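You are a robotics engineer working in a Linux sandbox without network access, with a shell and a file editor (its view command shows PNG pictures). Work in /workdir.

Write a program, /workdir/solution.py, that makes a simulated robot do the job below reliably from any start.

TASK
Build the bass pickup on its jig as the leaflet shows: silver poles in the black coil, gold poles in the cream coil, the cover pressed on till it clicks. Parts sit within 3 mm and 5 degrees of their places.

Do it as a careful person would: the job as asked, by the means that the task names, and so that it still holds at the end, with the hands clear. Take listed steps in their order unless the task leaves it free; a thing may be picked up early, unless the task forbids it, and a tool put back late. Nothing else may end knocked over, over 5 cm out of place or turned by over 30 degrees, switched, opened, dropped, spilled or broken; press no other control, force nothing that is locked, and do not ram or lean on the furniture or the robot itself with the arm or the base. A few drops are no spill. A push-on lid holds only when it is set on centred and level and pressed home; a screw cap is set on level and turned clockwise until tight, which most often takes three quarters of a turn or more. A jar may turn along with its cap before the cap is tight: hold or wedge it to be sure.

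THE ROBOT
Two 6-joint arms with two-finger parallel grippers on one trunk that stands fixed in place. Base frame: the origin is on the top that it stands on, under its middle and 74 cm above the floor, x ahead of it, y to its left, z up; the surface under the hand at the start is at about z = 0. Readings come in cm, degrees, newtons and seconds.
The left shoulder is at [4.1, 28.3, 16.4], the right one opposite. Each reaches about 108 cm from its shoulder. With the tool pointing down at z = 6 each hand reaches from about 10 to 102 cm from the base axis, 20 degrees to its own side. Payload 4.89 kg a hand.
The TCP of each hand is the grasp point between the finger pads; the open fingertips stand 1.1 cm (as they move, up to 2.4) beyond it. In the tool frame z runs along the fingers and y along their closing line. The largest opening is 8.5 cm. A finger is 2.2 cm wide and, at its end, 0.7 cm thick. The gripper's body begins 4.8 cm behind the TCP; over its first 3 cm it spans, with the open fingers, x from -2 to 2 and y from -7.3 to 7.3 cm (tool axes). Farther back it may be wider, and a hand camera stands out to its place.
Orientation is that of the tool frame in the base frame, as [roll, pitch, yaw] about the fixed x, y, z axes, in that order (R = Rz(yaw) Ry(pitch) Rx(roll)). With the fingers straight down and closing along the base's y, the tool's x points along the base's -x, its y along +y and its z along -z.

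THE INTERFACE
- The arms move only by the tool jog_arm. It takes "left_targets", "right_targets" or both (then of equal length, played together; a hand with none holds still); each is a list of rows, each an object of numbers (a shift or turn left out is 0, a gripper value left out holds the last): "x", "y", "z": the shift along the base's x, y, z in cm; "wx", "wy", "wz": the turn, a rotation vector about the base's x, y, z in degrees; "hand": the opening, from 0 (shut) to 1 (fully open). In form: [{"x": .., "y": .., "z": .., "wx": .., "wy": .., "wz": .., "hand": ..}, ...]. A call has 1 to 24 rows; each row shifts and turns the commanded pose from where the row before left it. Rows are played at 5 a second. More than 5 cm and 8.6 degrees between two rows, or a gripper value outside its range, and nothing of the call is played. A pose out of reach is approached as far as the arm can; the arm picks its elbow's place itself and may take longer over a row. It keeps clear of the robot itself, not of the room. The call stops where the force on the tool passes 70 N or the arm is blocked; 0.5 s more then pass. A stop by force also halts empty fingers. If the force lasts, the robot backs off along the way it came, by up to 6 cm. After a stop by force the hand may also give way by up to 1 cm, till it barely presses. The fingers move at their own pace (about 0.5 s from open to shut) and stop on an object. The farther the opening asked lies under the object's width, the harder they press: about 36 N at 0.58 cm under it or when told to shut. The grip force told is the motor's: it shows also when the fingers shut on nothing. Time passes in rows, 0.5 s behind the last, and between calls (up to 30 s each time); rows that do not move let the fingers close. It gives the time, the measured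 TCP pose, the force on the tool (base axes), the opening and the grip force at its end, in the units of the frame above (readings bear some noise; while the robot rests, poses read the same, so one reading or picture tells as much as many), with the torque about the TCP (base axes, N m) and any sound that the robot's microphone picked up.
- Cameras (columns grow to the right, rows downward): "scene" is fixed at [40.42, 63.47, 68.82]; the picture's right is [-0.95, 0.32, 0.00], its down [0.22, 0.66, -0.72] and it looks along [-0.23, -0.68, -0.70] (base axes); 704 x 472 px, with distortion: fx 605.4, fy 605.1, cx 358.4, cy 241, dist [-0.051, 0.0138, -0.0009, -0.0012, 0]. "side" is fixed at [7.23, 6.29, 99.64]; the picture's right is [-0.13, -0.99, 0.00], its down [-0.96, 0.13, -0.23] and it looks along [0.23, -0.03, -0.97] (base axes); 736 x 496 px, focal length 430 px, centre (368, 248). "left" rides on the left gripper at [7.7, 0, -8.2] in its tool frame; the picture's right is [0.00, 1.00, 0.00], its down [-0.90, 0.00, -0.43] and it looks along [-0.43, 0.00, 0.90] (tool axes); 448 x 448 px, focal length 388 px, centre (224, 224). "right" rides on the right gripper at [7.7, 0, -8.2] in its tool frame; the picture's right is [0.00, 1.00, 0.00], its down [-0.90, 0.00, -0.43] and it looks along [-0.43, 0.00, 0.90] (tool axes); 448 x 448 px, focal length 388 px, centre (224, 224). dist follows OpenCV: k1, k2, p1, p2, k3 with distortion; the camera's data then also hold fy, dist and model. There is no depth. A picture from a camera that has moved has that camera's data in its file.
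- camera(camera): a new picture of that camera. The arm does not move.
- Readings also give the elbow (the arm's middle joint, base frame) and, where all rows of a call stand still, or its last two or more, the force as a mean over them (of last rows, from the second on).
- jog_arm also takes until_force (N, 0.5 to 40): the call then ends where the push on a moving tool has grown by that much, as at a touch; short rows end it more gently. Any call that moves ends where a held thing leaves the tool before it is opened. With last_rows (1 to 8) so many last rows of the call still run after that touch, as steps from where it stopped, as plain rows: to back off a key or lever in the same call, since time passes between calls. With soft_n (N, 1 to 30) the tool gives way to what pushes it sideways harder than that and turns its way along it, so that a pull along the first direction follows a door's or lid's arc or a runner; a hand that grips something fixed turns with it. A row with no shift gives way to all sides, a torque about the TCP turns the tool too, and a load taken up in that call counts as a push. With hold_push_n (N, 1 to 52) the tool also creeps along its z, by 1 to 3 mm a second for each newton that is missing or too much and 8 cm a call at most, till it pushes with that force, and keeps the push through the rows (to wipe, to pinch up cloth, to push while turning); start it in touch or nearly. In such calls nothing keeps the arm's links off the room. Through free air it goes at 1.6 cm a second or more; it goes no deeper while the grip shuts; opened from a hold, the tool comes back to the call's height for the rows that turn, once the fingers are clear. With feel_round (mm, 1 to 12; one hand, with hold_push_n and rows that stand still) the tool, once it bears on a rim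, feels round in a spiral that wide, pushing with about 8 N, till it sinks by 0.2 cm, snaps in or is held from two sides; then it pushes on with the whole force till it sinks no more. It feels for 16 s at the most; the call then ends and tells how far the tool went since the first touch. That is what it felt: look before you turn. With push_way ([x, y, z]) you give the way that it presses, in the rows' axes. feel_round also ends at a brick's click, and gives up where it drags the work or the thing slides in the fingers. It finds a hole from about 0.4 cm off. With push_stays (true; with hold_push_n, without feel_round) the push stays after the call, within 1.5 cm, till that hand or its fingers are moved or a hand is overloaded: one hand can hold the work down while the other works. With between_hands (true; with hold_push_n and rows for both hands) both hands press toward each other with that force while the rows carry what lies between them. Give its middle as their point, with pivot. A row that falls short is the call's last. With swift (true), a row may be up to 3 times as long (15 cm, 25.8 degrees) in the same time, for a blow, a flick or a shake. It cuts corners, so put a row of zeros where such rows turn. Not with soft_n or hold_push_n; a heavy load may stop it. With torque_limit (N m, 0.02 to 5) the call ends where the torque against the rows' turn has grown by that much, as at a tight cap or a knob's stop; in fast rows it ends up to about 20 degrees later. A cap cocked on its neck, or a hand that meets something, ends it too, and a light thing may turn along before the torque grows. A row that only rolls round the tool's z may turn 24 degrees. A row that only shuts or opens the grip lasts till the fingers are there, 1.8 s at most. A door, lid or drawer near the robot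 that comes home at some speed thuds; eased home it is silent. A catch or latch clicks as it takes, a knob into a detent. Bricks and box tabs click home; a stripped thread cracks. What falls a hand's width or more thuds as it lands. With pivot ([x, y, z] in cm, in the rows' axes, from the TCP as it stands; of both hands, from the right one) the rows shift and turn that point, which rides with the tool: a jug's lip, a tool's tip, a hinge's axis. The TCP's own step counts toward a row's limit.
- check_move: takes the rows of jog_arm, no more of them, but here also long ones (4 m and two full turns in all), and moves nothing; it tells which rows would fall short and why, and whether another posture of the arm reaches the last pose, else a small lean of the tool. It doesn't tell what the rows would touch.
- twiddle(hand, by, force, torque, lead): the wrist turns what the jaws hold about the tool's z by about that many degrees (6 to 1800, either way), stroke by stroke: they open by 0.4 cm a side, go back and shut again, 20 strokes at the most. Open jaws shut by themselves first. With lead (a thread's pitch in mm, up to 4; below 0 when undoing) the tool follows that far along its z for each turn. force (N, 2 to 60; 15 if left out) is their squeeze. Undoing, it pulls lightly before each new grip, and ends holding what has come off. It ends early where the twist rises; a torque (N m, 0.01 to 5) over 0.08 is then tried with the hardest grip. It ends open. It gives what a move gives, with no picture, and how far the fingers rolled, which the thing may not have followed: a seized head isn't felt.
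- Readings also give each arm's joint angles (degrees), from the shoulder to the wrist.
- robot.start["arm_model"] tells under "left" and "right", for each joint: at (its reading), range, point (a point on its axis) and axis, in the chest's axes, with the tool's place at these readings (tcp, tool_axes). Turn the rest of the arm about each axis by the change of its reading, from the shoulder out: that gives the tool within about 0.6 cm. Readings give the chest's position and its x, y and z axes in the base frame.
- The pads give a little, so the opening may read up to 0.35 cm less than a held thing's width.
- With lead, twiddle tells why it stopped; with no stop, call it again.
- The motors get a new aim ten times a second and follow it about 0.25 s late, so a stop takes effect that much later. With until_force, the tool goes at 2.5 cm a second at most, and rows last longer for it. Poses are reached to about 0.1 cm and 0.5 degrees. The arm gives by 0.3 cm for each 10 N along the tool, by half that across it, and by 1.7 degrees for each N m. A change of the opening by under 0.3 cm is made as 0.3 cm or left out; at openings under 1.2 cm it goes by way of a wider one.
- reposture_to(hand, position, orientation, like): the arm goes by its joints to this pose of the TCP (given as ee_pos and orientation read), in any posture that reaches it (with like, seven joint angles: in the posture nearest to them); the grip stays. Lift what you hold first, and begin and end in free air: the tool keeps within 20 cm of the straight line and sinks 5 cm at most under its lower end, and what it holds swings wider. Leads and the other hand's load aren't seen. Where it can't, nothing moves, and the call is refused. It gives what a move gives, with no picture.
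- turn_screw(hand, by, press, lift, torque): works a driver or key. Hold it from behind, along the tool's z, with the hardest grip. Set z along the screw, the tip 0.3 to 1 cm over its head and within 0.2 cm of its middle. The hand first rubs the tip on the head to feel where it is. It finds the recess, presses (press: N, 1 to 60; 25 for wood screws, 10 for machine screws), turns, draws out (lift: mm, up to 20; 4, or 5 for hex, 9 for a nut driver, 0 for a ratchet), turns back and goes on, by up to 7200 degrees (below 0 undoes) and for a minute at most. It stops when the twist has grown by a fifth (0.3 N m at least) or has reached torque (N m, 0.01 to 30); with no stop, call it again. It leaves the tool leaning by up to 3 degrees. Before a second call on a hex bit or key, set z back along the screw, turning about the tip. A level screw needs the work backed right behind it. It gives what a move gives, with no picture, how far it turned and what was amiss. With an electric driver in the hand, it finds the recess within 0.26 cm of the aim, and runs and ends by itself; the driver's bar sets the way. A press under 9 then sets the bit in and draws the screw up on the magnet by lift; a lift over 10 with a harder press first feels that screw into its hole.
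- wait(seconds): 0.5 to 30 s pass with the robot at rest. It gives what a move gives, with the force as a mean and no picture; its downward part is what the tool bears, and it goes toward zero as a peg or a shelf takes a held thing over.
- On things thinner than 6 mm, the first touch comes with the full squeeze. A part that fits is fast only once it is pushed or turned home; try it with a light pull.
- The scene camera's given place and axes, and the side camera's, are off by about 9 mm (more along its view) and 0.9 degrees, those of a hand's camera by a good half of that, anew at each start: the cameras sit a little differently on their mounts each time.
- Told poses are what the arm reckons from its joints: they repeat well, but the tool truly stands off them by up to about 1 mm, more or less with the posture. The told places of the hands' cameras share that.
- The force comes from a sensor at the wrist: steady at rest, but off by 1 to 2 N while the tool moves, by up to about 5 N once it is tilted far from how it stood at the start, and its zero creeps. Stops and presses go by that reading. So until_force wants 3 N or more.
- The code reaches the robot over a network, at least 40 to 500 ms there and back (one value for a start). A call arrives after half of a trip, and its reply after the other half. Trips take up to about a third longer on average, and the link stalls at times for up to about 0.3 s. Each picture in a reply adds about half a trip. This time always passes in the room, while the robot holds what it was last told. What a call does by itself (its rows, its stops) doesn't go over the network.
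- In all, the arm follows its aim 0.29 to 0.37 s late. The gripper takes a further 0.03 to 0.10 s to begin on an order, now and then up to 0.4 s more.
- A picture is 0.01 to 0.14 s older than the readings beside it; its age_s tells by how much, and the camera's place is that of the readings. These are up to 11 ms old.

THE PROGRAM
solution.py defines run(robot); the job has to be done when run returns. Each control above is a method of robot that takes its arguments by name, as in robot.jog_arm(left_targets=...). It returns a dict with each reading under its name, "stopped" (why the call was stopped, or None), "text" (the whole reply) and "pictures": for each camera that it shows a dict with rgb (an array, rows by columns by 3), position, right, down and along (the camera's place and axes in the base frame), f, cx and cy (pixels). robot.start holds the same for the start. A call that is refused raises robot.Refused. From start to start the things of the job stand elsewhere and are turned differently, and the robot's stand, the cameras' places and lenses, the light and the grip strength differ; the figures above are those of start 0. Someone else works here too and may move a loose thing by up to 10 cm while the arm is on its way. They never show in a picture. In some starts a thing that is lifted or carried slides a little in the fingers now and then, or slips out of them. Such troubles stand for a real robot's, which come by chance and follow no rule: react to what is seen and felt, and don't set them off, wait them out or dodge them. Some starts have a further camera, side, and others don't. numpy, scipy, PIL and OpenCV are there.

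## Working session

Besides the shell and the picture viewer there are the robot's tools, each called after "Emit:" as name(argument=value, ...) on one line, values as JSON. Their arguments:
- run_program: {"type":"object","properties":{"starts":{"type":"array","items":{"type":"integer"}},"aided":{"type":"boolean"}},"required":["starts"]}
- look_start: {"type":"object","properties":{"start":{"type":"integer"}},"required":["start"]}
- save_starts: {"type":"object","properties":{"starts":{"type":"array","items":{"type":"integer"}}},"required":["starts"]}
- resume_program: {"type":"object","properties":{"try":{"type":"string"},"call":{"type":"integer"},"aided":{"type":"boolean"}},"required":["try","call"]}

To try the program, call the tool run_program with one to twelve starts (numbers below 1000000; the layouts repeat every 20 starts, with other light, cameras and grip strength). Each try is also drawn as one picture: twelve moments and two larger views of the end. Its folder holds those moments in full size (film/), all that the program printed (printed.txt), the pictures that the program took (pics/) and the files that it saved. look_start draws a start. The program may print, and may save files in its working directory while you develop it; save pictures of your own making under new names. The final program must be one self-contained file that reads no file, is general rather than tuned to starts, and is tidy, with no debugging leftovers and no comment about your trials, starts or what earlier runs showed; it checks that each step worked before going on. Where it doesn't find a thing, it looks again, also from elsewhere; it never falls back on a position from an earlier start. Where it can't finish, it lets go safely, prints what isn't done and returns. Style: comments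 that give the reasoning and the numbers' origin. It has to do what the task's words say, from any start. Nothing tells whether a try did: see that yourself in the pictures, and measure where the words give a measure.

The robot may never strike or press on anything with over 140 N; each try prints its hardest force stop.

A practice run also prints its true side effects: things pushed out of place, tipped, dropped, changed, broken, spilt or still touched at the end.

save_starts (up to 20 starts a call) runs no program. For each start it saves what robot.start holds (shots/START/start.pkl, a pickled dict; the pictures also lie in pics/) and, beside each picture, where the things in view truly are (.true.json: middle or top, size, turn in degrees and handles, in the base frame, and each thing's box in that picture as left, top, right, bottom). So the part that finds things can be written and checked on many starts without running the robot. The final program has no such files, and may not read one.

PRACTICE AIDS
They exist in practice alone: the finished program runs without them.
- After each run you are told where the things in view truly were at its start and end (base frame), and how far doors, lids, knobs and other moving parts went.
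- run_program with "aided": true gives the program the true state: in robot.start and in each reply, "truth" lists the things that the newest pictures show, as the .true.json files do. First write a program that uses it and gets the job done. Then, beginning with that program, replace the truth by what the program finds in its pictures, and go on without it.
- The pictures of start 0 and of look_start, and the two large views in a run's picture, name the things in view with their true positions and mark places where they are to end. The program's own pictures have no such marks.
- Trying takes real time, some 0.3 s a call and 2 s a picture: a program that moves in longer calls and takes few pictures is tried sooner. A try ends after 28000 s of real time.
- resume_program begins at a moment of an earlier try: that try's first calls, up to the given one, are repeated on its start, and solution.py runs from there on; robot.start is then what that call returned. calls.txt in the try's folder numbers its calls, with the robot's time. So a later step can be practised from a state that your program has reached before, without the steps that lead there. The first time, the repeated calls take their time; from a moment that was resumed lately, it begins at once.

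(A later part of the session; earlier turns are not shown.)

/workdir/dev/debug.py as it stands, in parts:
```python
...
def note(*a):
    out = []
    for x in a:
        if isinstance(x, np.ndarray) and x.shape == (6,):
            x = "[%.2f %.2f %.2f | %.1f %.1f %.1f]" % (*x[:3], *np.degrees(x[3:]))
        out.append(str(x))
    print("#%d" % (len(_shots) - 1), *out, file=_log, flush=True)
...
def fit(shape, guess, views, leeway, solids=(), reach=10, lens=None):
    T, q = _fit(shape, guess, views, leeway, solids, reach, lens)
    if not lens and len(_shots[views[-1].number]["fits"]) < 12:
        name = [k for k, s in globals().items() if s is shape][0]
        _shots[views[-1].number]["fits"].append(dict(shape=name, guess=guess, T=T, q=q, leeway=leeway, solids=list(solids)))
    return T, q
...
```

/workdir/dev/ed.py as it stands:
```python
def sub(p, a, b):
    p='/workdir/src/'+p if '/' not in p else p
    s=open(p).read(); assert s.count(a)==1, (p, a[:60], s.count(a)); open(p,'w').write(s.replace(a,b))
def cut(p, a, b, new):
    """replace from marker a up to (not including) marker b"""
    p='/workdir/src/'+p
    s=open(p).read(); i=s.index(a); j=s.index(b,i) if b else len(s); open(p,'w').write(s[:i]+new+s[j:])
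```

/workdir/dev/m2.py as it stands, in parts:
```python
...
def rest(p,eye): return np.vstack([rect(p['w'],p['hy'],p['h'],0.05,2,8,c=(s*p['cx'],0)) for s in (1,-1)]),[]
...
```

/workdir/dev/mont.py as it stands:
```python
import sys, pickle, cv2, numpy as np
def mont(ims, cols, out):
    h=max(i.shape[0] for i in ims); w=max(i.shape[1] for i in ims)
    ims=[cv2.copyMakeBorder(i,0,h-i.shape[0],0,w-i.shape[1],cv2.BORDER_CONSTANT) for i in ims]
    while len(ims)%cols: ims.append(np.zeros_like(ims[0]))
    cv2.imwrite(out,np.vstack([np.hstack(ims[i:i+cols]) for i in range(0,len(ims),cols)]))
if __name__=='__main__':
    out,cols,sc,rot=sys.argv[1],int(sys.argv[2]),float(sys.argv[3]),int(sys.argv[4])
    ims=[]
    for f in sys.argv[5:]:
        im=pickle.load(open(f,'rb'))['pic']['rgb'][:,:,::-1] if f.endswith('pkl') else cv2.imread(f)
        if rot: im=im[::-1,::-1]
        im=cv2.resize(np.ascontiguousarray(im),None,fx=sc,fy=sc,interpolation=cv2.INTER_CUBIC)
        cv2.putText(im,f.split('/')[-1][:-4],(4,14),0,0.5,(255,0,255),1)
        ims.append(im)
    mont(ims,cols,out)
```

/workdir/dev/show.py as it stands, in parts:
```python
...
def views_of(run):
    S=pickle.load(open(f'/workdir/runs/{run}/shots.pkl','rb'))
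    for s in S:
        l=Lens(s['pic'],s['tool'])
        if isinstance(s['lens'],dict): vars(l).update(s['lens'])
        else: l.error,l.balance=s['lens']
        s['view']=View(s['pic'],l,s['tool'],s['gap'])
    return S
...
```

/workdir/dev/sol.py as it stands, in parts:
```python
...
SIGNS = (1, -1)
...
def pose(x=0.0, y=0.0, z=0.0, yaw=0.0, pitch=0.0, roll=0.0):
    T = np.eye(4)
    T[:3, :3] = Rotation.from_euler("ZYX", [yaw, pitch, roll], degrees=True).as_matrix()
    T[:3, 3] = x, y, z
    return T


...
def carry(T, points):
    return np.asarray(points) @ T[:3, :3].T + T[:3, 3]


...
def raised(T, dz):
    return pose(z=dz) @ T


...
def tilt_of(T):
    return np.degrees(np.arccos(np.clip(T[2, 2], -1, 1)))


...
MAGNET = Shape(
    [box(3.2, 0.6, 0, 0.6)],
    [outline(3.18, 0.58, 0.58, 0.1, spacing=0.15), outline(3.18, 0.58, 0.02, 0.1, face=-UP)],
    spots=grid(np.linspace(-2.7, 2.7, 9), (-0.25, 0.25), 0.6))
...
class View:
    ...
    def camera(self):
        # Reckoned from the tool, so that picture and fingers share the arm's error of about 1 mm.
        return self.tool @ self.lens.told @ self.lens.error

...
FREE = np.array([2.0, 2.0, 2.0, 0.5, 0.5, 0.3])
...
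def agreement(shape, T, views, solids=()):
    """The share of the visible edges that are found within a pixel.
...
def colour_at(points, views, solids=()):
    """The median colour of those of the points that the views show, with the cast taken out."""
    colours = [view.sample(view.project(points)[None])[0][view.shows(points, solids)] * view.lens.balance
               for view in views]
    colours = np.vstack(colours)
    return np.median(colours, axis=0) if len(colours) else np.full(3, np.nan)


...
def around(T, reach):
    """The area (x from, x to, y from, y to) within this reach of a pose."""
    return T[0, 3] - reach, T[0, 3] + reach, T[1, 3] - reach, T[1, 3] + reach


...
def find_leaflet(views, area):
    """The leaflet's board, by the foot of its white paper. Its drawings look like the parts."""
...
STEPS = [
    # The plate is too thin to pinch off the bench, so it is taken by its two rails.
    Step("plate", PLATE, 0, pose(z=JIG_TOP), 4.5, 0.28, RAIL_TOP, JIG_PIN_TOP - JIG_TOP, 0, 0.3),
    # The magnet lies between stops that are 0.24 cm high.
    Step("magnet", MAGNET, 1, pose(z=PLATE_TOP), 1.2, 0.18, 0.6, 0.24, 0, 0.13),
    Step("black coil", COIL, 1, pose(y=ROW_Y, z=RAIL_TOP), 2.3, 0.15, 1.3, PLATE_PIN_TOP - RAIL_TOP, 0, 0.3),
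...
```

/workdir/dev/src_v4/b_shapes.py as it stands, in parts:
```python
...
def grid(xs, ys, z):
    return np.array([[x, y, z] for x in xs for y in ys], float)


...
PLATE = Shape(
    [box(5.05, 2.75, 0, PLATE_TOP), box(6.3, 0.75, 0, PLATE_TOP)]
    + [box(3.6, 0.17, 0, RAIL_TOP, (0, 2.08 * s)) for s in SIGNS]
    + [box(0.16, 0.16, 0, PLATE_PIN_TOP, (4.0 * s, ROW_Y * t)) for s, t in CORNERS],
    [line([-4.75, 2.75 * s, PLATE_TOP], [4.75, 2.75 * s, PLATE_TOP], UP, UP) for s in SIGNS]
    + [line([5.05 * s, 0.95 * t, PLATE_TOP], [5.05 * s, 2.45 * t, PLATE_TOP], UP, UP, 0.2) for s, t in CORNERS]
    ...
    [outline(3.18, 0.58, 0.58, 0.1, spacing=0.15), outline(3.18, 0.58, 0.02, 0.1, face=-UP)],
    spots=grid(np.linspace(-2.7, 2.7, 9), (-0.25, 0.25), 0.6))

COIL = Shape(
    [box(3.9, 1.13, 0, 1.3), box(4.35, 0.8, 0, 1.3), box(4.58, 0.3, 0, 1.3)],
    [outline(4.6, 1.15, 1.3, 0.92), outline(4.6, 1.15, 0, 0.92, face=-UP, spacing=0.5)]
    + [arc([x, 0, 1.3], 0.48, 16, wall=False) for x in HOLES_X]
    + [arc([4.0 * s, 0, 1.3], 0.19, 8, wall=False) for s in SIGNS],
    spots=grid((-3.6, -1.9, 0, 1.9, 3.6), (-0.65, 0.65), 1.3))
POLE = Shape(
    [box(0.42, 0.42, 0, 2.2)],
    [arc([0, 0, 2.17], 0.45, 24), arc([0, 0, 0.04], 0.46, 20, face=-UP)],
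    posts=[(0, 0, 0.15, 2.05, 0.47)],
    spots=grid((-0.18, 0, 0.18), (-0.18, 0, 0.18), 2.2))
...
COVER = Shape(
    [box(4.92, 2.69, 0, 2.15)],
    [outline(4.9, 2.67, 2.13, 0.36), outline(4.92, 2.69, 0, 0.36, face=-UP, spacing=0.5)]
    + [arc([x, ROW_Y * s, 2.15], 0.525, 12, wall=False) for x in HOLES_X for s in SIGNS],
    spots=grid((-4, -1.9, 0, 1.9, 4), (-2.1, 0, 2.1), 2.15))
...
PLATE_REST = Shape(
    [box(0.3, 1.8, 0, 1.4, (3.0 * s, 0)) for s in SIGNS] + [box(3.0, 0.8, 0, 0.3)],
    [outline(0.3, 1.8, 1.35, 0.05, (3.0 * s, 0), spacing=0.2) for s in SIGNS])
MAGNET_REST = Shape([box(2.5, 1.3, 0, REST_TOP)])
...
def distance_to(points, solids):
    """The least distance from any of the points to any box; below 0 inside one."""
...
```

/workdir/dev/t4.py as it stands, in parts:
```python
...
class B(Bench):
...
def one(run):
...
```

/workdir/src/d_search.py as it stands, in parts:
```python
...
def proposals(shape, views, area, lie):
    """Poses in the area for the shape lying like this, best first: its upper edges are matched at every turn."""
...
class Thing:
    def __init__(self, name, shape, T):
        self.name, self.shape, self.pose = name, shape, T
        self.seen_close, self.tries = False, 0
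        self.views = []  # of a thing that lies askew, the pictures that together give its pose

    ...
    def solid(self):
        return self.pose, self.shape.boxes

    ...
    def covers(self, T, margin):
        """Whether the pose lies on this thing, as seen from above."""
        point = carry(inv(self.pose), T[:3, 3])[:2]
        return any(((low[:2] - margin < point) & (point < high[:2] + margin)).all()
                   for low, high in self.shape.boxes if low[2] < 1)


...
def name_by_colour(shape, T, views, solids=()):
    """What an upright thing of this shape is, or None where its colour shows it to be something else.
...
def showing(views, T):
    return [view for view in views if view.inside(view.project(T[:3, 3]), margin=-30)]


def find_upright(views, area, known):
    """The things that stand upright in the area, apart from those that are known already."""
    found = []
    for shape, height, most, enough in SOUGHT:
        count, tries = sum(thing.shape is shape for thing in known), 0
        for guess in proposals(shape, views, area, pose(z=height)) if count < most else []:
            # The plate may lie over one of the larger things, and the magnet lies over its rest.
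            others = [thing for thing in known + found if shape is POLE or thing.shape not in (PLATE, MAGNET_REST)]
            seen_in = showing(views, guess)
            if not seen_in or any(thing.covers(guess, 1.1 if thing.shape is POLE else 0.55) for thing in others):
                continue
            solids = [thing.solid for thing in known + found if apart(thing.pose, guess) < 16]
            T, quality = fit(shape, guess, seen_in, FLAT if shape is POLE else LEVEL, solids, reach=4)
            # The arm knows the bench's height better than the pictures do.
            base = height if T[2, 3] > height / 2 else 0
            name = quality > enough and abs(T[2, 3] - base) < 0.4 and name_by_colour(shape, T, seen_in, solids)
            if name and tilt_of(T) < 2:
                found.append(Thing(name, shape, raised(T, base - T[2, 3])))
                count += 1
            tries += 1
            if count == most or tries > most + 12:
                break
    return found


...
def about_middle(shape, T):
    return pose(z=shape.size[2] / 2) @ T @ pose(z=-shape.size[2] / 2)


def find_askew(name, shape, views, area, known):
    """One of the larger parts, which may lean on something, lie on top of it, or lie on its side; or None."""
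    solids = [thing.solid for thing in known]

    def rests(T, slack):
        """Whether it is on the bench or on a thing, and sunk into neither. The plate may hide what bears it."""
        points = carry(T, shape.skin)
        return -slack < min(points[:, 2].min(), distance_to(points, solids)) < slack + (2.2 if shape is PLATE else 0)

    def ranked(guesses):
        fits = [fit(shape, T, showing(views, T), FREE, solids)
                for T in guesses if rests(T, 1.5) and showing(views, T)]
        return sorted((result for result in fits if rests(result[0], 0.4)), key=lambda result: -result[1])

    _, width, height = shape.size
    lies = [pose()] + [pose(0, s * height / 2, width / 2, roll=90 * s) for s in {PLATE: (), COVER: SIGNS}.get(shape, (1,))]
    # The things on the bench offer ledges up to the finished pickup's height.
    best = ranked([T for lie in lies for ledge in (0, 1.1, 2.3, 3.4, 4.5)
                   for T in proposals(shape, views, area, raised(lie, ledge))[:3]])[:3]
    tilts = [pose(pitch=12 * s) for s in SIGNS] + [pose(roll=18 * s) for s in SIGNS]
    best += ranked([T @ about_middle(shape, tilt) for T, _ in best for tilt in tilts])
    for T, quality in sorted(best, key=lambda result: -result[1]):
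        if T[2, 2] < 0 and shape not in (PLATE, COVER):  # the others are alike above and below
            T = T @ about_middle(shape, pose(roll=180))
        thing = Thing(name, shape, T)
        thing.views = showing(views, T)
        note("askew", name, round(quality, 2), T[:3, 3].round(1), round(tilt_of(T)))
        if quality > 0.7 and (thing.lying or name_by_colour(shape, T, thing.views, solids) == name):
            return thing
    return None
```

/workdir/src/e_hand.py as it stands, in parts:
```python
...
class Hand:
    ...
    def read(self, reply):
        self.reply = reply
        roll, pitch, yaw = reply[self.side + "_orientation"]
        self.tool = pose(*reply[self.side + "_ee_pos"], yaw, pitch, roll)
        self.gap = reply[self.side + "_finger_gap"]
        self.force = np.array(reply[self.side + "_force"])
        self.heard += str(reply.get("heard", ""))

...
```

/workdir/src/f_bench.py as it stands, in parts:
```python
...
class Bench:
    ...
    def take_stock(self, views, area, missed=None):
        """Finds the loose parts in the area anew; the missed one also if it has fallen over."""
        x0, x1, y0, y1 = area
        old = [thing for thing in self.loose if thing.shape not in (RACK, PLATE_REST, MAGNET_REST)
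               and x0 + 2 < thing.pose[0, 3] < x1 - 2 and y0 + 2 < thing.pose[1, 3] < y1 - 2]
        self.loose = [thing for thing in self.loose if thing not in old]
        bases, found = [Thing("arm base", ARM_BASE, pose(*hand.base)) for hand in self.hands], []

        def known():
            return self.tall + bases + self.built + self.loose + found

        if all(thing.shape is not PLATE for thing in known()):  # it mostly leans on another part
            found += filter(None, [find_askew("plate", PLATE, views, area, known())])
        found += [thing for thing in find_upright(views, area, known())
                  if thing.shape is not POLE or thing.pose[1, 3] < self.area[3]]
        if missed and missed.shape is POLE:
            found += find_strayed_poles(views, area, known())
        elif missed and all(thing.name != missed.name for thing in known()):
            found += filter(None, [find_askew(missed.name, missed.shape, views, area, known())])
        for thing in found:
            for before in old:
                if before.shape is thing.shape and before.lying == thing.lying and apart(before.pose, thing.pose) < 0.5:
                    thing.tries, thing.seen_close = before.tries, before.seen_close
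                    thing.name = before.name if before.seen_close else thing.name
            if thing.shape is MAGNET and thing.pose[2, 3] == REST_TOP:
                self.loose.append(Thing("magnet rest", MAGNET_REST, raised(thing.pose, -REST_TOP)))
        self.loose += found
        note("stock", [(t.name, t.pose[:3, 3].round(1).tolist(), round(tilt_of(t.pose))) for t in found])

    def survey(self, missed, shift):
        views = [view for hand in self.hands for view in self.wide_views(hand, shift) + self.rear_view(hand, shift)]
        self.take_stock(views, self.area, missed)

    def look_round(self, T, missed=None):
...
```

```bash
cd /workdir; python3 dev/show.py 018_start135 /tmp/a.png 4 0.9 37n 38n 39n 40 41 42n 43n 44n; head -30 dev/t10.py; head -12 dev/t4.py; cat dev/cfg.py dev/drops.py; grep -H askew runs/01[4-8]*/notes.txt | grep -v "#19 \|start126\|start135" | cut -c6-100
```

```text
# strayed poles: every group of far views, with the known things taken from the truth
from t4 import *
import pickle
SH={'pole piece':('POLE',1.1),'bar magnet':('MAGNET',.3),'coil':('COIL',.65),'base plate':('PLATE',.8),'bass cover':('COVER',1.1),'magnet rest':('MAGNET_REST',.5),'plate rest':('PLATE_REST',.7),'pole rack':('RACK',.65)}
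def one(run):
    S=views_of(run); groups=[]; n0=int(open(f'/workdir/runs/{run}/notes.txt').readline().split()[0][1:])+1
    cache=f'/tmp/fixed_{run}.pkl'
    if not os.path.exists(cache):
        _,views,truth,jig=survey_of(run); l=find_leaflet(views,(-6,60,-40,40))
        pickle.dump((jig,l and (l.pose,l.shape.boxes)),open(cache,'wb'))
    jig,l=pickle.load(open(cache,'rb')); b=B(jig)
    fixed=b.tall+b.built+([Thing('l',Shape(l[1]),l[0])] if l else [])+[Thing('b',ARM_BASE,pose(4.1,28.3*s)) for s in SIGNS]
    last=-9
    for i,s in enumerate(S):
        if i>=n0 and s['view'].camera[2,3]>24.5:
            if i!=last+1: groups.append([])
            groups[-1].append(i); last=i
    out=[]
    groups=[h for g in groups for h in ([g] if len(g)<=3 else [g[:3],g[3:13]] if len(g)%10==3 else [g[:10]])]
    for g in groups[:int(os.environ.get('N',7))]:
        vs=[S[i]['view'] for i in g]
        T={}
        for i in g:
            for t in S[i]['truth'] or []: T[t['name'],round(t['centre'][0]),round(t['centre'][1])]=t
        known=list(fixed); lying=[]
        for t in T.values():
            for k,(sh,h) in SH.items():
                if k in t['name']:
                    if sh=='POLE' and (45<t.get('tilt',0)<135 or 1.5<t['centre'][2]<3.4): lying.append(np.array(t['centre']))
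                    else: known.append(Thing(k,getattr(sol,sh),pose(*t['centre'][:2],t['centre'][2]-h,t['yaw'])))
# offline test of the first survey: t4.py 'glob' [-v]
import sys,glob,os,time; sys.path.insert(0,'/workdir/dev')
os.environ['OMP_NUM_THREADS']='1'; os.environ['OPENBLAS_NUM_THREADS']='1'
from show import *
import multiprocessing as mp
cv2.setNumThreads(1)
np.set_printoptions(precision=2, suppress=True, linewidth=200)
sol.note=lambda *a:None
def survey_of(run):
    S=views_of(run)
    n=int(open(f'/workdir/runs/{run}/notes.txt').readline().split()[0][1:])+1
    S=S[:n]
DROPS={"pole":0.6}; MOST_DROPS=3; SEED=0; NEAREST=0; FETCH=(1,3)

# injected drops: DROPS maps a part's name to the chance that a carry of it ends in a drop
_move = Hand.move
_rng = None
_left = [MOST_DROPS]
def _move2(self, *path, step=4.0, gap=None):
    global _rng
    import sys
    if _rng is None: _rng = np.random.default_rng(int(abs(self.robot.start["left_ee_pos"][0]) * 1000) + SEED)
    if self.thing and sys._getframe(1).f_code.co_name == "set_in" and len(path) > 2 and _left[0] and _rng.random() < DROPS.get(self.thing.name.split()[-1], 0):
        _left[0] -= 1
        rows = self.rows(path, 2.5, 8.0)
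        far = [k for k, (_, T) in enumerate(rows) if apart(T, rows[-1][1]) >= NEAREST] or [0]
        rows = rows[:_rng.choice(far) + 1]
        rows[-1][0]["hand"] = min((self.gap + 1) / FULL_GAP, 1)
        thing, self.thing = self.thing, None
        self.jog(rows + [({}, rows[-1][1])])
        self.set_gap(0)
        self.thing = thing
        note("DROP", thing.name, self.tool[:3, 3].round(1))
        raise Setback(f"the {self.lose().name} was dropped on purpose")
    return _move(self, *path, step=step, gap=gap)
Hand.move = _move2
_lying = lying_grips
_nl = [0]
def lying_grips(thing):
    grips = _lying(thing); _nl[0] += 1
    if thing.shape is POLE and _nl[0] in FETCH:
        r = np.random.default_rng(int(abs(thing.pose[0, 3]) * 1000))
        grips = [g._replace(cost=3 * r.random()) for g in grips if g.goal == "bench"]
    return grips
014_start0/notes.txt:#24 askew plate 0.97 [41.3 16.6  0.4] 9
014_start3/notes.txt:#44 askew cream coil 0.99 [38.8 -2.7  1.1] 90
017_start112/notes.txt:#36 askew magnet 1.0 [28.   7.9  0. ] 1
017_start112/notes.txt:#36 askew magnet 0.99 [24.8  7.7  2.9] 1
017_start112/notes.txt:#41 askew magnet 1.0 [26.9  6.5  2. ] 89
017_start112/notes.txt:#51 askew magnet 0.99 [24.8  7.6  2.8] 3
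017_start117/notes.txt:#44 askew cream coil 0.99 [31.2  8.   3.6] 6
018_start120/notes.txt:#24 askew plate 0.94 [30.9 13.3  0.6] 10
018_start120/notes.txt:#84 askew cover 0.97 [16.3 -9.3  0.7] 11
018_start121/notes.txt:#42 askew black coil 0.96 [38.9 30.1  0.4] 6
018_start122/notes.txt:#24 askew plate 0.96 [18.7 10.   1.4] 14
018_start122/notes.txt:#29 askew plate 0.98 [19.8 11.7  1.5] 15
018_start122/notes.txt:#34 askew plate 0.99 [19.5 11.9  1.5] 14
018_start127/notes.txt:#24 askew plate 0.94 [9.2 0.3 0.1] 1
018_start127/notes.txt:#34 askew plate 0.95 [ 9.2  0.3 -0. ] 1
018_start127/notes.txt:#44 askew plate 0.97 [9.2 0.4 0.1] 1
018_start132/notes.txt:#91 askew cover 0.96 [22.5 -3.5  1.2] 3
```

View /tmp/a.png

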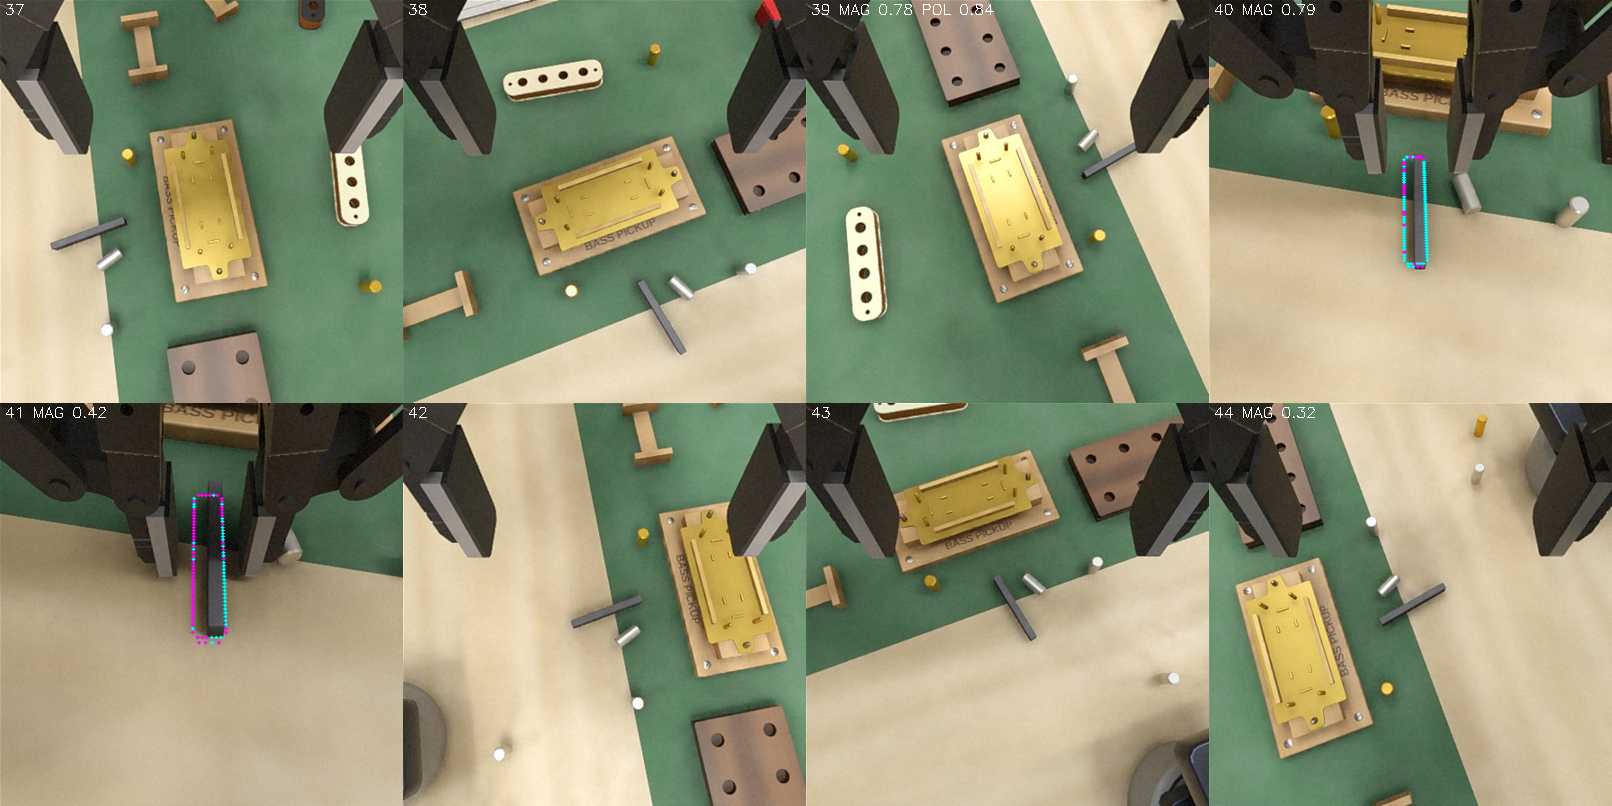

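```bash
cd /workdir; mkdir -p dev/src_v5; cp src/* dev/src_v5/; python3 - <<'EOF'
import sys; sys.path.insert(0,'dev')
from ed import *
sub('b_shapes.py','''    spots=grid(np.linspace(-2.7, 2.7, 9), (-0.25, 0.25), 0.6))
''','''    spots=grid(np.linspace(-2.7, 2.7, 9), (-0.2, 0.2), 0.35))  # inside it: they show its colour however it lies
''')
sub('d_search.py','''    def __init__(self, name, shape, T):
        self.name, self.shape, self.pose = name, shape, T
''','''    def __init__(self, name, shape, T, quality=1.0):
        self.name, self.shape, self.pose, self.quality = name, shape, T, quality
''')
sub('d_search.py','''            # The plate may lie over one of the larger things, and the magnet lies over its rest.
            others = [thing for thing in known + found if shape is POLE or thing.shape not in (PLATE, MAGNET_REST)]
            seen_in = showing(views, guess)
            if not seen_in or any(thing.covers(guess, 1.1 if thing.shape is POLE else 0.55) for thing in others):
                continue
''','''            # The plate may lie over one of the larger things, and these may lie over a rest.
            others = [thing for thing in known + found
                      if shape is POLE or thing.shape not in (PLATE, PLATE_REST, MAGNET_REST)]
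            seen_in, pieces = showing(views, guess), [guess @ pose(*solid.mean(0)) for solid in shape.boxes]
            if not seen_in or any(thing.covers(piece, 1.1 if thing.shape is POLE else 0.55)
                                  for thing in others for piece in pieces):
                continue
''')
sub('d_search.py','''found.append(Thing(name, shape, raised(T, base - T[2, 3])))''','''found.append(Thing(name, shape, raised(T, base - T[2, 3]), quality))''')
cut('d_search.py','def find_askew(',None,'') if False else None
s=open('src/d_search.py').read()
i=s.index('def find_askew(')
s=s[:i]+'''def find_askew(name, shape, views, area, known):
    """One of the larger parts, which may lean on something, lie on top of it, or lie on its side. A list of it, or none."""
    solids = [thing.solid for thing in known]
    bearers = [thing.solid for thing in known if thing.name != "leaflet"]

    def plausible(T, slack):
        """Whether it has its colour, and is on the bench or on a thing but sunk into neither."""
        points = carry(T, shape.skin)
        sunk = min(points[:, 2].min(), distance_to(points, solids)) < -slack
        # The plate may hide what bears it, and a coil on its side shows its winding, which is alike in both.
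        borne = min(points[:, 2].min(), distance_to(points, bearers)) < slack + (2.2 if shape is PLATE else 0)
        return borne and not sunk and showing(views, T) and (
            shape is COIL and abs(T[2, 2]) < 0.8 or name_by_colour(shape, T, showing(views, T)) == name)

    def ranked(guesses):
        fits = [fit(shape, T, showing(views, T), FREE, solids) for T in guesses]
        return sorted((result for result in fits if plausible(result[0], 0.4)), key=lambda result: -result[1])

    _, width, height = shape.size
    sides = {PLATE: (), COVER: SIGNS}.get(shape, (1,))
    guesses = []
    for lie in [pose()] + [pose(0, s * height / 2, width / 2, roll=90 * s) for s in sides]:
        for ledge in 0, 1.1, 2.3, 3.4, 4.5:  # the things on the bench offer ledges up to the finished pickup's height
            guesses += [T for T in proposals(shape, views, area, raised(lie, ledge))[:20] if plausible(T, 1.5)][:3]
    best = ranked(guesses)[:3]
    tilts = [pose(pitch=12 * s) for s in SIGNS] + [pose(roll=18 * s) for s in SIGNS]
    best += ranked([T @ about_middle(shape, tilt) for T, _ in best for tilt in tilts])
    T, quality = max(best, key=lambda result: result[1], default=(None, 0))
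    if quality < 0.7:
        return []
    if T[2, 2] < 0 and shape not in (PLATE, COVER):  # the others are alike above and below
        T = T @ about_middle(shape, pose(roll=180))
    note("askew", name, round(quality, 2), T[:3, 3].round(1), round(tilt_of(T)))
    thing = Thing(name, shape, T)
    thing.views = showing(views, T)
    return [thing]
'''
open('src/d_search.py','w').write(s)
sub('f_bench.py','''found += filter(None, [find_askew("plate", PLATE, views, area, known())])''','''found += find_askew("plate", PLATE, views, area, known())''')
sub('f_bench.py','''        elif missed and all(thing.name != missed.name for thing in known()):
            found += filter(None, [find_askew(missed.name, missed.shape, views, area, known())])
''','''        elif missed:
            # A part on its side can pass for a poorly seen upright one.
            vague = [thing for thing in found if thing.name == missed.name and thing.quality < 0.87]
            found = [thing for thing in found if thing not in vague]
            if all(thing.name != missed.name for thing in known()):
                found += find_askew(missed.name, missed.shape, views, area, known()) or vague
''')
sub('f_bench.py','''        self.take_stock(views, self.area, missed)
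''','''        self.loose = [thing for thing in self.loose if thing.shape is not PLATE_REST]  # it may have been misjudged
        self.take_stock(views, self.area, missed)
''')
sub('f_bench.py','''round(tilt_of(t.pose))) for t in found])''','''round(tilt_of(t.pose)), round(float(t.quality), 2)) for t in found])''')
EOF
bash dev/build.sh dev/debug.py; sed -n 12,60p dev/t4.py
```

```text
    S=S[:n]
    wide=[s['view'] for s in S if s['view'].camera[2,3]>24.5]
    truth={}
    for s in S:
        for t in s['truth'] or []: truth[t['name'],round(t['centre'][0]),round(t['centre'][1])]=t
    jig=find_jig([s['view'] for s in S[:4]])
    jig,q=fit(JIG,jig,[s['view'] for s in S],JIG_LEEWAY,reach=6)
    return S,wide,list(truth.values()),jig
class B(Bench):
    def __init__(s,jig):
        import types; s.hands=[types.SimpleNamespace(base=np.array([4.1,28.3*k])) for k in SIGNS]; s.tall=[Thing("mast", MAST, pose())]; s.built=[Thing('jig',JIG,jig)]; s.loose=[]
def one(run):
    S,views,truth,jig=survey_of(run); b=B(jig); t0=time.time()
    b.tall+=filter(None,[find_leaflet(views,(-6,60,-40,40))])
    b.take_stock(views,b.area)
    used=set(); out=[]; Q={}
    for f in b.loose:
        if f.name in('magnet rest','plate rest','rack'): continue
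        mid=carry(f.pose,[0,0,f.shape.size[2]/2])
        i=min(range(len(truth)),key=lambda i:np.linalg.norm(np.array(truth[i]['centre'])-mid))
        near=truth[i]; d=np.linalg.norm(np.array(near['centre'])-mid)
        q=agreement(f.shape,f.pose,views,b.solids(f.pose,f))
        if d<.6 and f.name.split()[-1] in near['name']:
            used.add(i); k=f.name.split()[-1]; Q[k]=min(Q.get(k,1),q)
            if f.name.split()[0] not in near['name']: out.append('colour')
            if d>.3: out.append('%s d%.2f'%(f.name,d))
        else: out.append('FALSE(%s %.2f at %s near %s %.1f)'%(f.name,q,mid.round(1),near['name'],d))
    out+=['MISSED(%s %s)'%(t['name'],t['centre']) for i,t in enumerate(truth) if i not in used and any(k in t['name'] for k in('pole piece','coil','bass','bar m','base plate'))]
    out+=['no '+n for n in('rack','plate rest') if not any(t.name==n for t in b.loose)]
    if len(b.tall)<2: out.append('NO LEAFLET')
    return '%s %dv %.0fs '%(run,len(views),time.time()-t0)+' '.join('%s %.2f'%(k[:3],v) for k,v in sorted(Q.items()))+' '+' '.join(out)
if __name__=='__main__':
    runs=sorted(os.path.basename(p) for pat in sys.argv[1:] for p in glob.glob('/workdir/runs/'+pat))
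    with mp.Pool(min(8,os.cpu_count())) as P:
        for r in P.imap(one,runs): print(r)
```

```bash
cd /workdir; cat > dev/t24.py <<'EOF'
# replays the stock-takings of a run on its stored pictures
import sys,glob,os,time,re; sys.path.insert(0,'/workdir/dev')
os.environ['OMP_NUM_THREADS']='1'; os.environ['OPENBLAS_NUM_THREADS']='1'
from t4 import *
def replay(arg):
    run,most=arg
    S=views_of(run); L=[l.split() for l in open(f'/workdir/runs/{run}/notes.txt')]
    m=[w for w in L if w[1]=='mount'][-1]; x,y,z=[float(v.strip('[')) for v in m[11:14]]
    b=B(pose(x,y,z,90)); out=[run]; k=-1; n=0; first=True; last=None
    for w in L:
        i=int(w[0][1:])
        if w[1]=='=====':
            if k>=0:
                st=STEPS[k]; b.built.append(Thing(st.name,st.shape,b.built[st.base].pose@st.seat))
            k+=1
        if w[1]=='plan':
            p=np.array(re.findall(r'-?\d+\.\d*',' '.join(w).split('[')[1].split(']')[0]),float); last=p
        if w[1]=='gap' and b.loose:
            t=min(b.loose,key=lambda t:np.linalg.norm(t.pose[:3,3]-last))
            if np.linalg.norm(t.pose[:3,3]-last)<1 and float(w[2])>.3: b.loose.remove(t)
        if w[1]=='stock':
            g=[]
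            if first: g=[j for j in range(i+1) if S[j]['view'].camera[2,3]>24.5]
            else:
                j=i
                while S[j]['view'].camera[2,3]>24.5 and j>prev: g.insert(0,j); j-=1
            vs=[S[j]['view'] for j in g]; prev=i
            if first: b.tall+=filter(None,[find_leaflet(vs,(-6,60,-40,40))])
            area=b.area
            if len(g)<=3:
                c=vs[0].camera; area=around(pose(*carry(c,[0,0,30])),14)
            nxt=L[L.index(w)+1] if L.index(w)+1<len(L) else ['','']
            missed=None if first or nxt[1]=='=====' else STEPS[k]
            if len(g)>3: b.loose=[t for t in b.loose if t.shape is not PLATE_REST]
            before=list(b.loose); t0=time.time()
            b.take_stock(vs,area,missed)
            new=[t for t in b.loose if t not in before and (t.shape is not POLE or missed and missed.shape is POLE and len(g)<4) and (first or len(g)<4 or not missed or t.name==missed.name or t.shape is PLATE_REST)]
            out.append('  #%d %dv %s %.0fs: '%(i,len(g),missed and missed.name,time.time()-t0)+'; '.join('%s %s t%.0f q%.2f'%(t.name,t.pose[:3,3].round(1),tilt_of(t.pose),t.quality) for t in new))
            first=False; n+=1
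            if n>=most: break
    return '\n'.join(out)
if __name__=='__main__':
    runs=[(os.path.basename(p),int(sys.argv[1])) for pat in sys.argv[2:] for p in sorted(glob.glob('/workdir/runs/'+pat))]
    with mp.Pool(2) as P:
        for r in P.imap(replay,runs): print(r,flush=True)
EOF
timeout 550 python3 dev/t24.py 7 018_start135 018_start126 017_start112 017_start117 018_start120 018_start121 018_start122 018_start132
```

```text
018_start135
  #19 10v None 23s: magnet rest [34.5 29.2  0. ] t0 q1.00; plate [40.6  8.5  1.1] t11 q1.00; cover [ 40.4 -17.6   0. ] t0 q0.93; rack [28.3 -9.5  0. ] t0 q1.00; black coil [44.5 28.5  0. ] t0 q0.97; cream coil [42.8  8.6  0. ] t0 q0.89; magnet [34.5 29.2  1. ] t0 q0.97; plate rest [26.8 24.5  0. ] t0 q1.00
  #24 3v plate 5s: plate [36.9  7.8  1.3] t2 q1.00; cream coil [42.7  8.7  0. ] t0 q1.00
  #32 3v None 5s: plate [29.8  7.9  2.5] t1 q1.00; cream coil [42.7  8.6  0. ] t0 q0.99
  #39 3v magnet 4s: magnet [19.5  7.7  0.6] t57 q1.00
  #44 3v magnet 4s: magnet [19.6  7.5  0.5] t11 q1.00
  #54 10v magnet 27s: plate rest [26.8 24.5  0. ] t0 q1.00; magnet [19.7  7.   0.6] t90 q1.00
  #64 10v magnet 26s: plate rest [26.8 24.5  0. ] t0 q1.00
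018_start126
  #19 10v None 22s: magnet rest [41.9 21.5  0. ] t0 q1.00; plate [37.1 20.9  1.3] t4 q1.00; cover [ 38.5 -10.5   0. ] t0 q0.89; rack [23.3 -9.5  0. ] t0 q1.00; cream coil [34.2  7.6  0. ] t0 q1.00; black coil [20.5 18.9  0. ] t0 q0.96; magnet [41.9 21.5  1. ] t0 q0.96; plate rest [34.4 18.6  0. ] t0 q1.00
  #27 3v None 5s: magnet rest [41.8 21.4  0. ] t0 q1.00; plate [24.8  8.   2.5] t1 q1.00; magnet [41.8 21.4  1. ] t0 q0.97
  #37 10v magnet 10s: magnet [41.8 21.4  1. ] t0 q0.97; plate rest [34.4 18.6  0. ] t0 q1.00
  #41 3v magnet 0s: cover [ 38.4 -10.6   0. ] t0 q0.98
  #51 10v magnet 9s: magnet [41.9 21.5  1. ] t0 q0.97; plate rest [34.4 18.6  0. ] t0 q1.00
  #55 3v magnet 0s: cover [ 38.5 -10.6   0. ] t0 q0.99
  #65 10v magnet 9s: magnet [41.8 21.4  1. ] t0 q0.96; plate rest [34.4 18.6  0. ] t0 q1.00
017_start112
  #19 10v None 22s: plate [34.2 29.1  1.3] t13 q1.00; cover [  0.4 -11.2   0. ] t0 q0.98; rack [23.3 -9.5  0. ] t0 q1.00; cream coil [34.   0.7  0. ] t0 q1.00; black coil [22.7 31.6  0. ] t0 q0.96; plate rest [21.8 24.5  0. ] t0 q1.00
  #27 3v None 5s: magnet rest [31.6 27.   0. ] t0 q1.00; black coil [22.6 31.6  0. ] t0 q0.98; magnet [31.6 27.   1. ] t0 q0.98
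  #36 3v magnet 4s: cream coil [34.   0.7  0. ] t0 q0.99; magnet [24.8  7.7  2.9] t1 q1.00
  #41 3v magnet 4s: cream coil [34.   0.7  0. ] t0 q0.99; magnet [24.8  7.7  3. ] t1 q1.00
  #51 10v magnet 27s: plate rest [21.8 24.5  0. ] t0 q1.00; magnet [24.8  7.6  2.8] t3 q1.00
  #98 3v gold pole 6s: gold pole [31.9 -1.9  0.5] t90 q1.00
  #106 3v gold pole 7s: gold pole [31.8 -2.2  0.5] t90 q1.00
017_start117
  #19 10v None 21s: plate [37.4 30.8  1.1] t10 q1.00; cover [ 39.5 -11.6   0. ] t0 q0.97; rack [28.2 -9.6  0. ] t0 q1.00; cream coil [43.8 26.6  0. ] t0 q1.00; black coil [26.8 34.2  0. ] t0 q0.96; plate rest [26.7 24.5  0. ] t0 q1.00
  #27 3v None 6s: magnet rest [33.8 28.6  0. ] t0 q1.00; cream coil [43.8 26.6  0. ] t0 q1.00; black coil [26.8 34.2  0. ] t0 q0.96; magnet [33.8 28.6  1. ] t0 q0.92
  #44 3v cream coil 8s: cream coil [31.2  8.   3.6] t6 q1.00
018_start120
  #19 10v None 22s: plate [33.9 19.   1.2] t12 q1.00; rack [ 23.3 -14.5   0. ] t0 q1.00; cream coil [ 37.  -15.5   0. ] t0 q1.00; black coil [ 8.7 14.9  0. ] t0 q0.95; plate rest [21.8 19.5  0. ] t0 q1.00
  #24 3v plate 6s: magnet rest [36.2 21.2  0. ] t0 q1.00; plate [30.9 13.3  0.6] t10 q1.00; magnet [36.2 21.2  1. ] t0 q0.96
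  #32 3v None 6s: magnet rest [36.2 21.2  0. ] t0 q1.00; magnet [36.2 21.2  1. ] t0 q0.98
  #84 3v cover 9s: cover [16.3 -9.3  0.7] t11 q1.00
018_start121
  #19 10v None 22s: magnet rest [19.5 15.2  0. ] t0 q1.00; plate [20.4 25.6  0.1] t2 q1.00; cover [13.2 -7.2  0. ] t0 q0.98; rack [ 28.2 -19.5   0. ] t0 q0.99; cream coil [43.9 -9.7  0. ] t0 q0.99; black coil [44.7 22.   0. ] t0 q0.95; magnet [19.5 15.2  1. ] t0 q0.92; plate rest [13.  19.9  0. ] t0 q1.00
  #27 3v None 5s: magnet rest [19.5 15.2  0. ] t0 q1.00; magnet [19.5 15.2  1. ] t0 q0.93
  #37 3v black coil 4s: black coil [50.6 26.1  0. ] t0 q0.86
  #42 3v black coil 5s: black coil [38.9 30.1  0.4] t6 q1.00
018_start122
  #19 10v None 23s: magnet rest [27.1 21.   0. ] t0 q1.00; plate [ 9.9 14.5  0.1] t1 q1.00; cover [38.1  9.5  0. ] t0 q0.89; rack [ 23.3 -14.5   0. ] t0 q1.00; cream coil [12.1  6.6  0. ] t0 q1.00; black coil [31.5 -1.6  0. ] t0 q0.98; magnet [27.1 21.   1. ] t0 q0.92; plate rest [21.8 19.5  0. ] t0 q0.99
  #24 3v plate 5s: plate [18.7 10.   1.4] t14 q1.00; cream coil [12.1  6.6  0. ] t0 q1.00
  #29 3v plate 6s: magnet rest [27.1 21.   0. ] t0 q1.00; plate [19.8 11.7  1.5] t15 q1.00; cream coil [12.1  6.6  0. ] t0 q0.99; magnet [27.1 21.   1. ] t0 q0.96
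  #34 3v plate 5s: magnet rest [27.1 21.   0. ] t0 q1.00; plate [19.5 11.9  1.5] t14 q1.00; cream coil [12.1  6.6  0. ] t0 q0.99; magnet [27.1 21.   1. ] t0 q0.97
  #42 3v None 5s: plate [24.8  3.   2.6] t1 q1.00; cream coil [12.1  6.6  0. ] t0 q0.99
018_start132
  #19 10v None 22s: plate [34.2 29.1  1.2] t13 q1.00; cover [  0.4 -11.1   0. ] t0 q1.00; rack [23.3 -9.5  0. ] t0 q1.00; cream coil [34.   0.6  0. ] t0 q0.96; black coil [22.7 31.6  0. ] t0 q0.93; plate rest [21.8 24.5  0. ] t0 q1.00
  #27 3v None 5s: magnet rest [31.6 27.   0. ] t0 q1.00; black coil [22.6 31.6  0. ] t0 q0.93; magnet [31.6 27.   1. ] t0 q0.88
  #32 3v magnet 0s: black coil [22.7 31.6  0. ] t0 q0.92; magnet [33.4 25.1  0. ] t0 q0.95
  #82 3v gold pole 6s: gold pole [33.1 12.   0. ] t0 q0.76
  #91 3v cover 8s: cover [22.5 -3.5  1.2] t3 q1.00
```

```bash
cd /workdir; cat > dev/t25.py <<'EOF'
import sys; sys.path.insert(0,'/workdir/dev')
from t4 import *
S=views_of('018_start135')
true=pose(19.6,7.3,0.6,10)@pose(roll=90)@pose(z=-0.3)
flat=pose(19.6,7.3,0,10)
ROLLED=np.array([2,2,2,0.03,0.5,0.3]); ROLLED90=np.array([2,2,2,0.03,0.3,0.5])
for g in [37,38,39],[42,43,44],list(range(45,55)),list(range(55,65)),list(range(65,75)),[40],[41],[37,38,39,40],[37,38,39,40,41]:
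    vs=showing([S[i]['view'] for i in g],true); out=[]
    for T0 in true,flat,raised(flat,.5):
        T,q=fit(MAGNET,T0,vs,ROLLED,())
        out.append('%s t%.0f q%.2f single %.2f %s'%(carry(T,[0,0,.3]),tilt_of(T),q,np.mean([agreement(MAGNET,T,[v]) for v in vs]),colour_at(carry(T,MAGNET.spots),vs)))
    print(g[0],len(vs),' | '.join(out))
EOF
python3 dev/t25.py; sed -n '/===== black/,/===== cream/p' runs/018_start121/notes.txt | cut -c1-220
```

```text
37 3 [19.06  7.59 -0.92] t90 q0.93 single 0.93 [0.67 0.68 0.7 ] | [19.72  7.6   0.67] t2 q0.78 single 0.76 [0.7  0.7  0.73] | [19.5   7.56  0.69] t1 q0.83 single 0.82 [0.69 0.7  0.74]
42 3 [19.63  7.34  0.58] t90 q0.99 single 1.00 [0.54 0.54 0.58] | [19.56  7.62  0.82] t1 q0.74 single 0.71 [0.55 0.54 0.56] | [19.56  7.62  0.82] t1 q0.75 single 0.72 [0.55 0.54 0.56]
45 7 [19.64  7.34  0.63] t90 q1.00 single 0.61 [0.69 0.7  0.75] | [19.57  7.49  0.41] t4 q0.58 single 0.34 [0.65 0.66 0.7 ] | [19.58  7.4   0.18] t2 q0.67 single 0.28 [0.66 0.66 0.71]
55 7 [19.62  7.32  0.55] t90 q0.99 single 0.60 [0.69 0.69 0.75] | [19.58  7.5   0.34] t6 q0.61 single 0.34 [0.64 0.66 0.7 ] | [19.61  7.37  0.05] t2 q0.67 single 0.27 [0.61 0.61 0.62]
65 7 [19.61  7.32  0.57] t90 q0.99 single 0.59 [0.72 0.73 0.79] | [19.58  7.54  0.6 ] t3 q0.64 single 0.35 [0.71 0.73 0.79] | [19.59  7.47  0.33] t4 q0.53 single 0.33 [0.67 0.69 0.72]
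40 1 [19.76  7.33  0.59] t90 q0.99 single 0.99 [0.45 0.44 0.47] | [19.9   7.62  0.06] t8 q0.85 single 0.85 [0.4  0.38 0.34] | [19.89  7.62  0.09] t7 q0.85 single 0.85 [0.4  0.38 0.34]
41 1 [19.66  7.32  0.51] t90 q0.86 single 0.86 [0.19 0.18 0.19] | [19.82  7.55 -0.61] t4 q0.62 single 0.62 [0.18 0.15 0.12] | [20.2   7.66 -0.19] t10 q0.58 single 0.58 [0.19 0.15 0.13]
37 4 [19.32  7.77 -1.48] t90 q0.88 single 0.76 [0.6  0.6  0.64] | [19.5   7.56  0.66] t1 q0.75 single 0.75 [0.67 0.67 0.7 ] | [19.67  7.59  0.63] t3 q0.73 single 0.74 [0.66 0.67 0.71]
37 5 [19.67  7.33  0.61] t91 q0.97 single 0.95 [0.62 0.63 0.67] | [19.41  7.54  0.4 ] t1 q0.68 single 0.68 [0.54 0.54 0.59] | [19.66  7.59  0.57] t1 q0.74 single 0.64 [0.52 0.52 0.56]
#32 ===== black coil
#32 plan left black coil [44.7 22.   0. ] tilt 0 cost -0.68 lean 0 1.2 seat 2.3
#33 close black coil black coil 0.95 [-0.02 -0.03 0.00 | 0.0 0.0 -0.1] [0.14 0.13 0.13]
#34 close black coil black coil 0.14 [-0.30 -0.21 0.00 | 0.0 -0.0 -1.1] [0.35 0.56 0.4 ]
#34 SETBACK the black coil isn't where it was
#37 stock [('black coil', [50.6, 26.1, 0.0], 0)]
#37 plan left black coil [50.6 26.1  0. ] tilt 0 cost 1.67 lean 32 1.2 bench 2.3
#38 close black coil black coil 0.98 [-0.06 -0.03 0.00 | -0.0 0.0 -0.4] [0.39 0.39 0.43]
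#39 close black coil black coil 0.96 [0.01 0.01 0.00 | 0.0 0.0 0.1] [0.4  0.4  0.44]
#39 gap 2.29 2.3
#39 put down black coil 0 32.0 [40.5 34.   2.8]
#42 askew black coil 0.96 [38.9 30.1  0.4] 6
#42 stock [('black coil', [38.9, 30.1, 0.4], 6)]
#42 plan left black coil [38.9 30.1  0.4] tilt 6 cost -0.73 lean 6 1.2 seat 2.3
#43 close black coil black coil 0.94 [-0.01 -0.02 -0.04 | -0.1 0.1 -0.0] [0.17 0.17 0.17]
#44 close black coil black coil 0.86 [0.01 -0.00 0.03 | 0.0 -0.0 0.0] [0.13 0.13 0.13]
#44 gap 2.29 2.3
#45 held 0.83 [-0.01 -0.00 -0.00 | -0.2 0.1 -0.1]
#45 jig 0.96 [0.01 0.02 0.00 | -0.0 -0.0 -0.0]
#45 base 0.75 [0.01 0.00 0.00 | 0.0 0.0 -0.1]
#45 error [0.03 -0.07 1.42 | -0.3 -0.1 0.2]
#45 set -0.04 let go 0.0 [-1.8  2.5  7.8]
#46 jig 0.9 [-0.02 0.00 0.00 | 0.0 0.0 0.0]
#46 base 0.92 [-0.02 0.04 -0.00 | 0.0 -0.0 0.1]
#47 seated? black coil black coil 0.94 [0.02 0.01 0.05] [-0.01 -0.01 -0.03 | -0.3 0.1 0.1]
#47 ===== cream coil
```

```bash
cd /workdir; python3 dev/show.py 018_start121 /tmp/a.png 4 0.9 35n 38n 40n 42n
```

```text
(no output)
```

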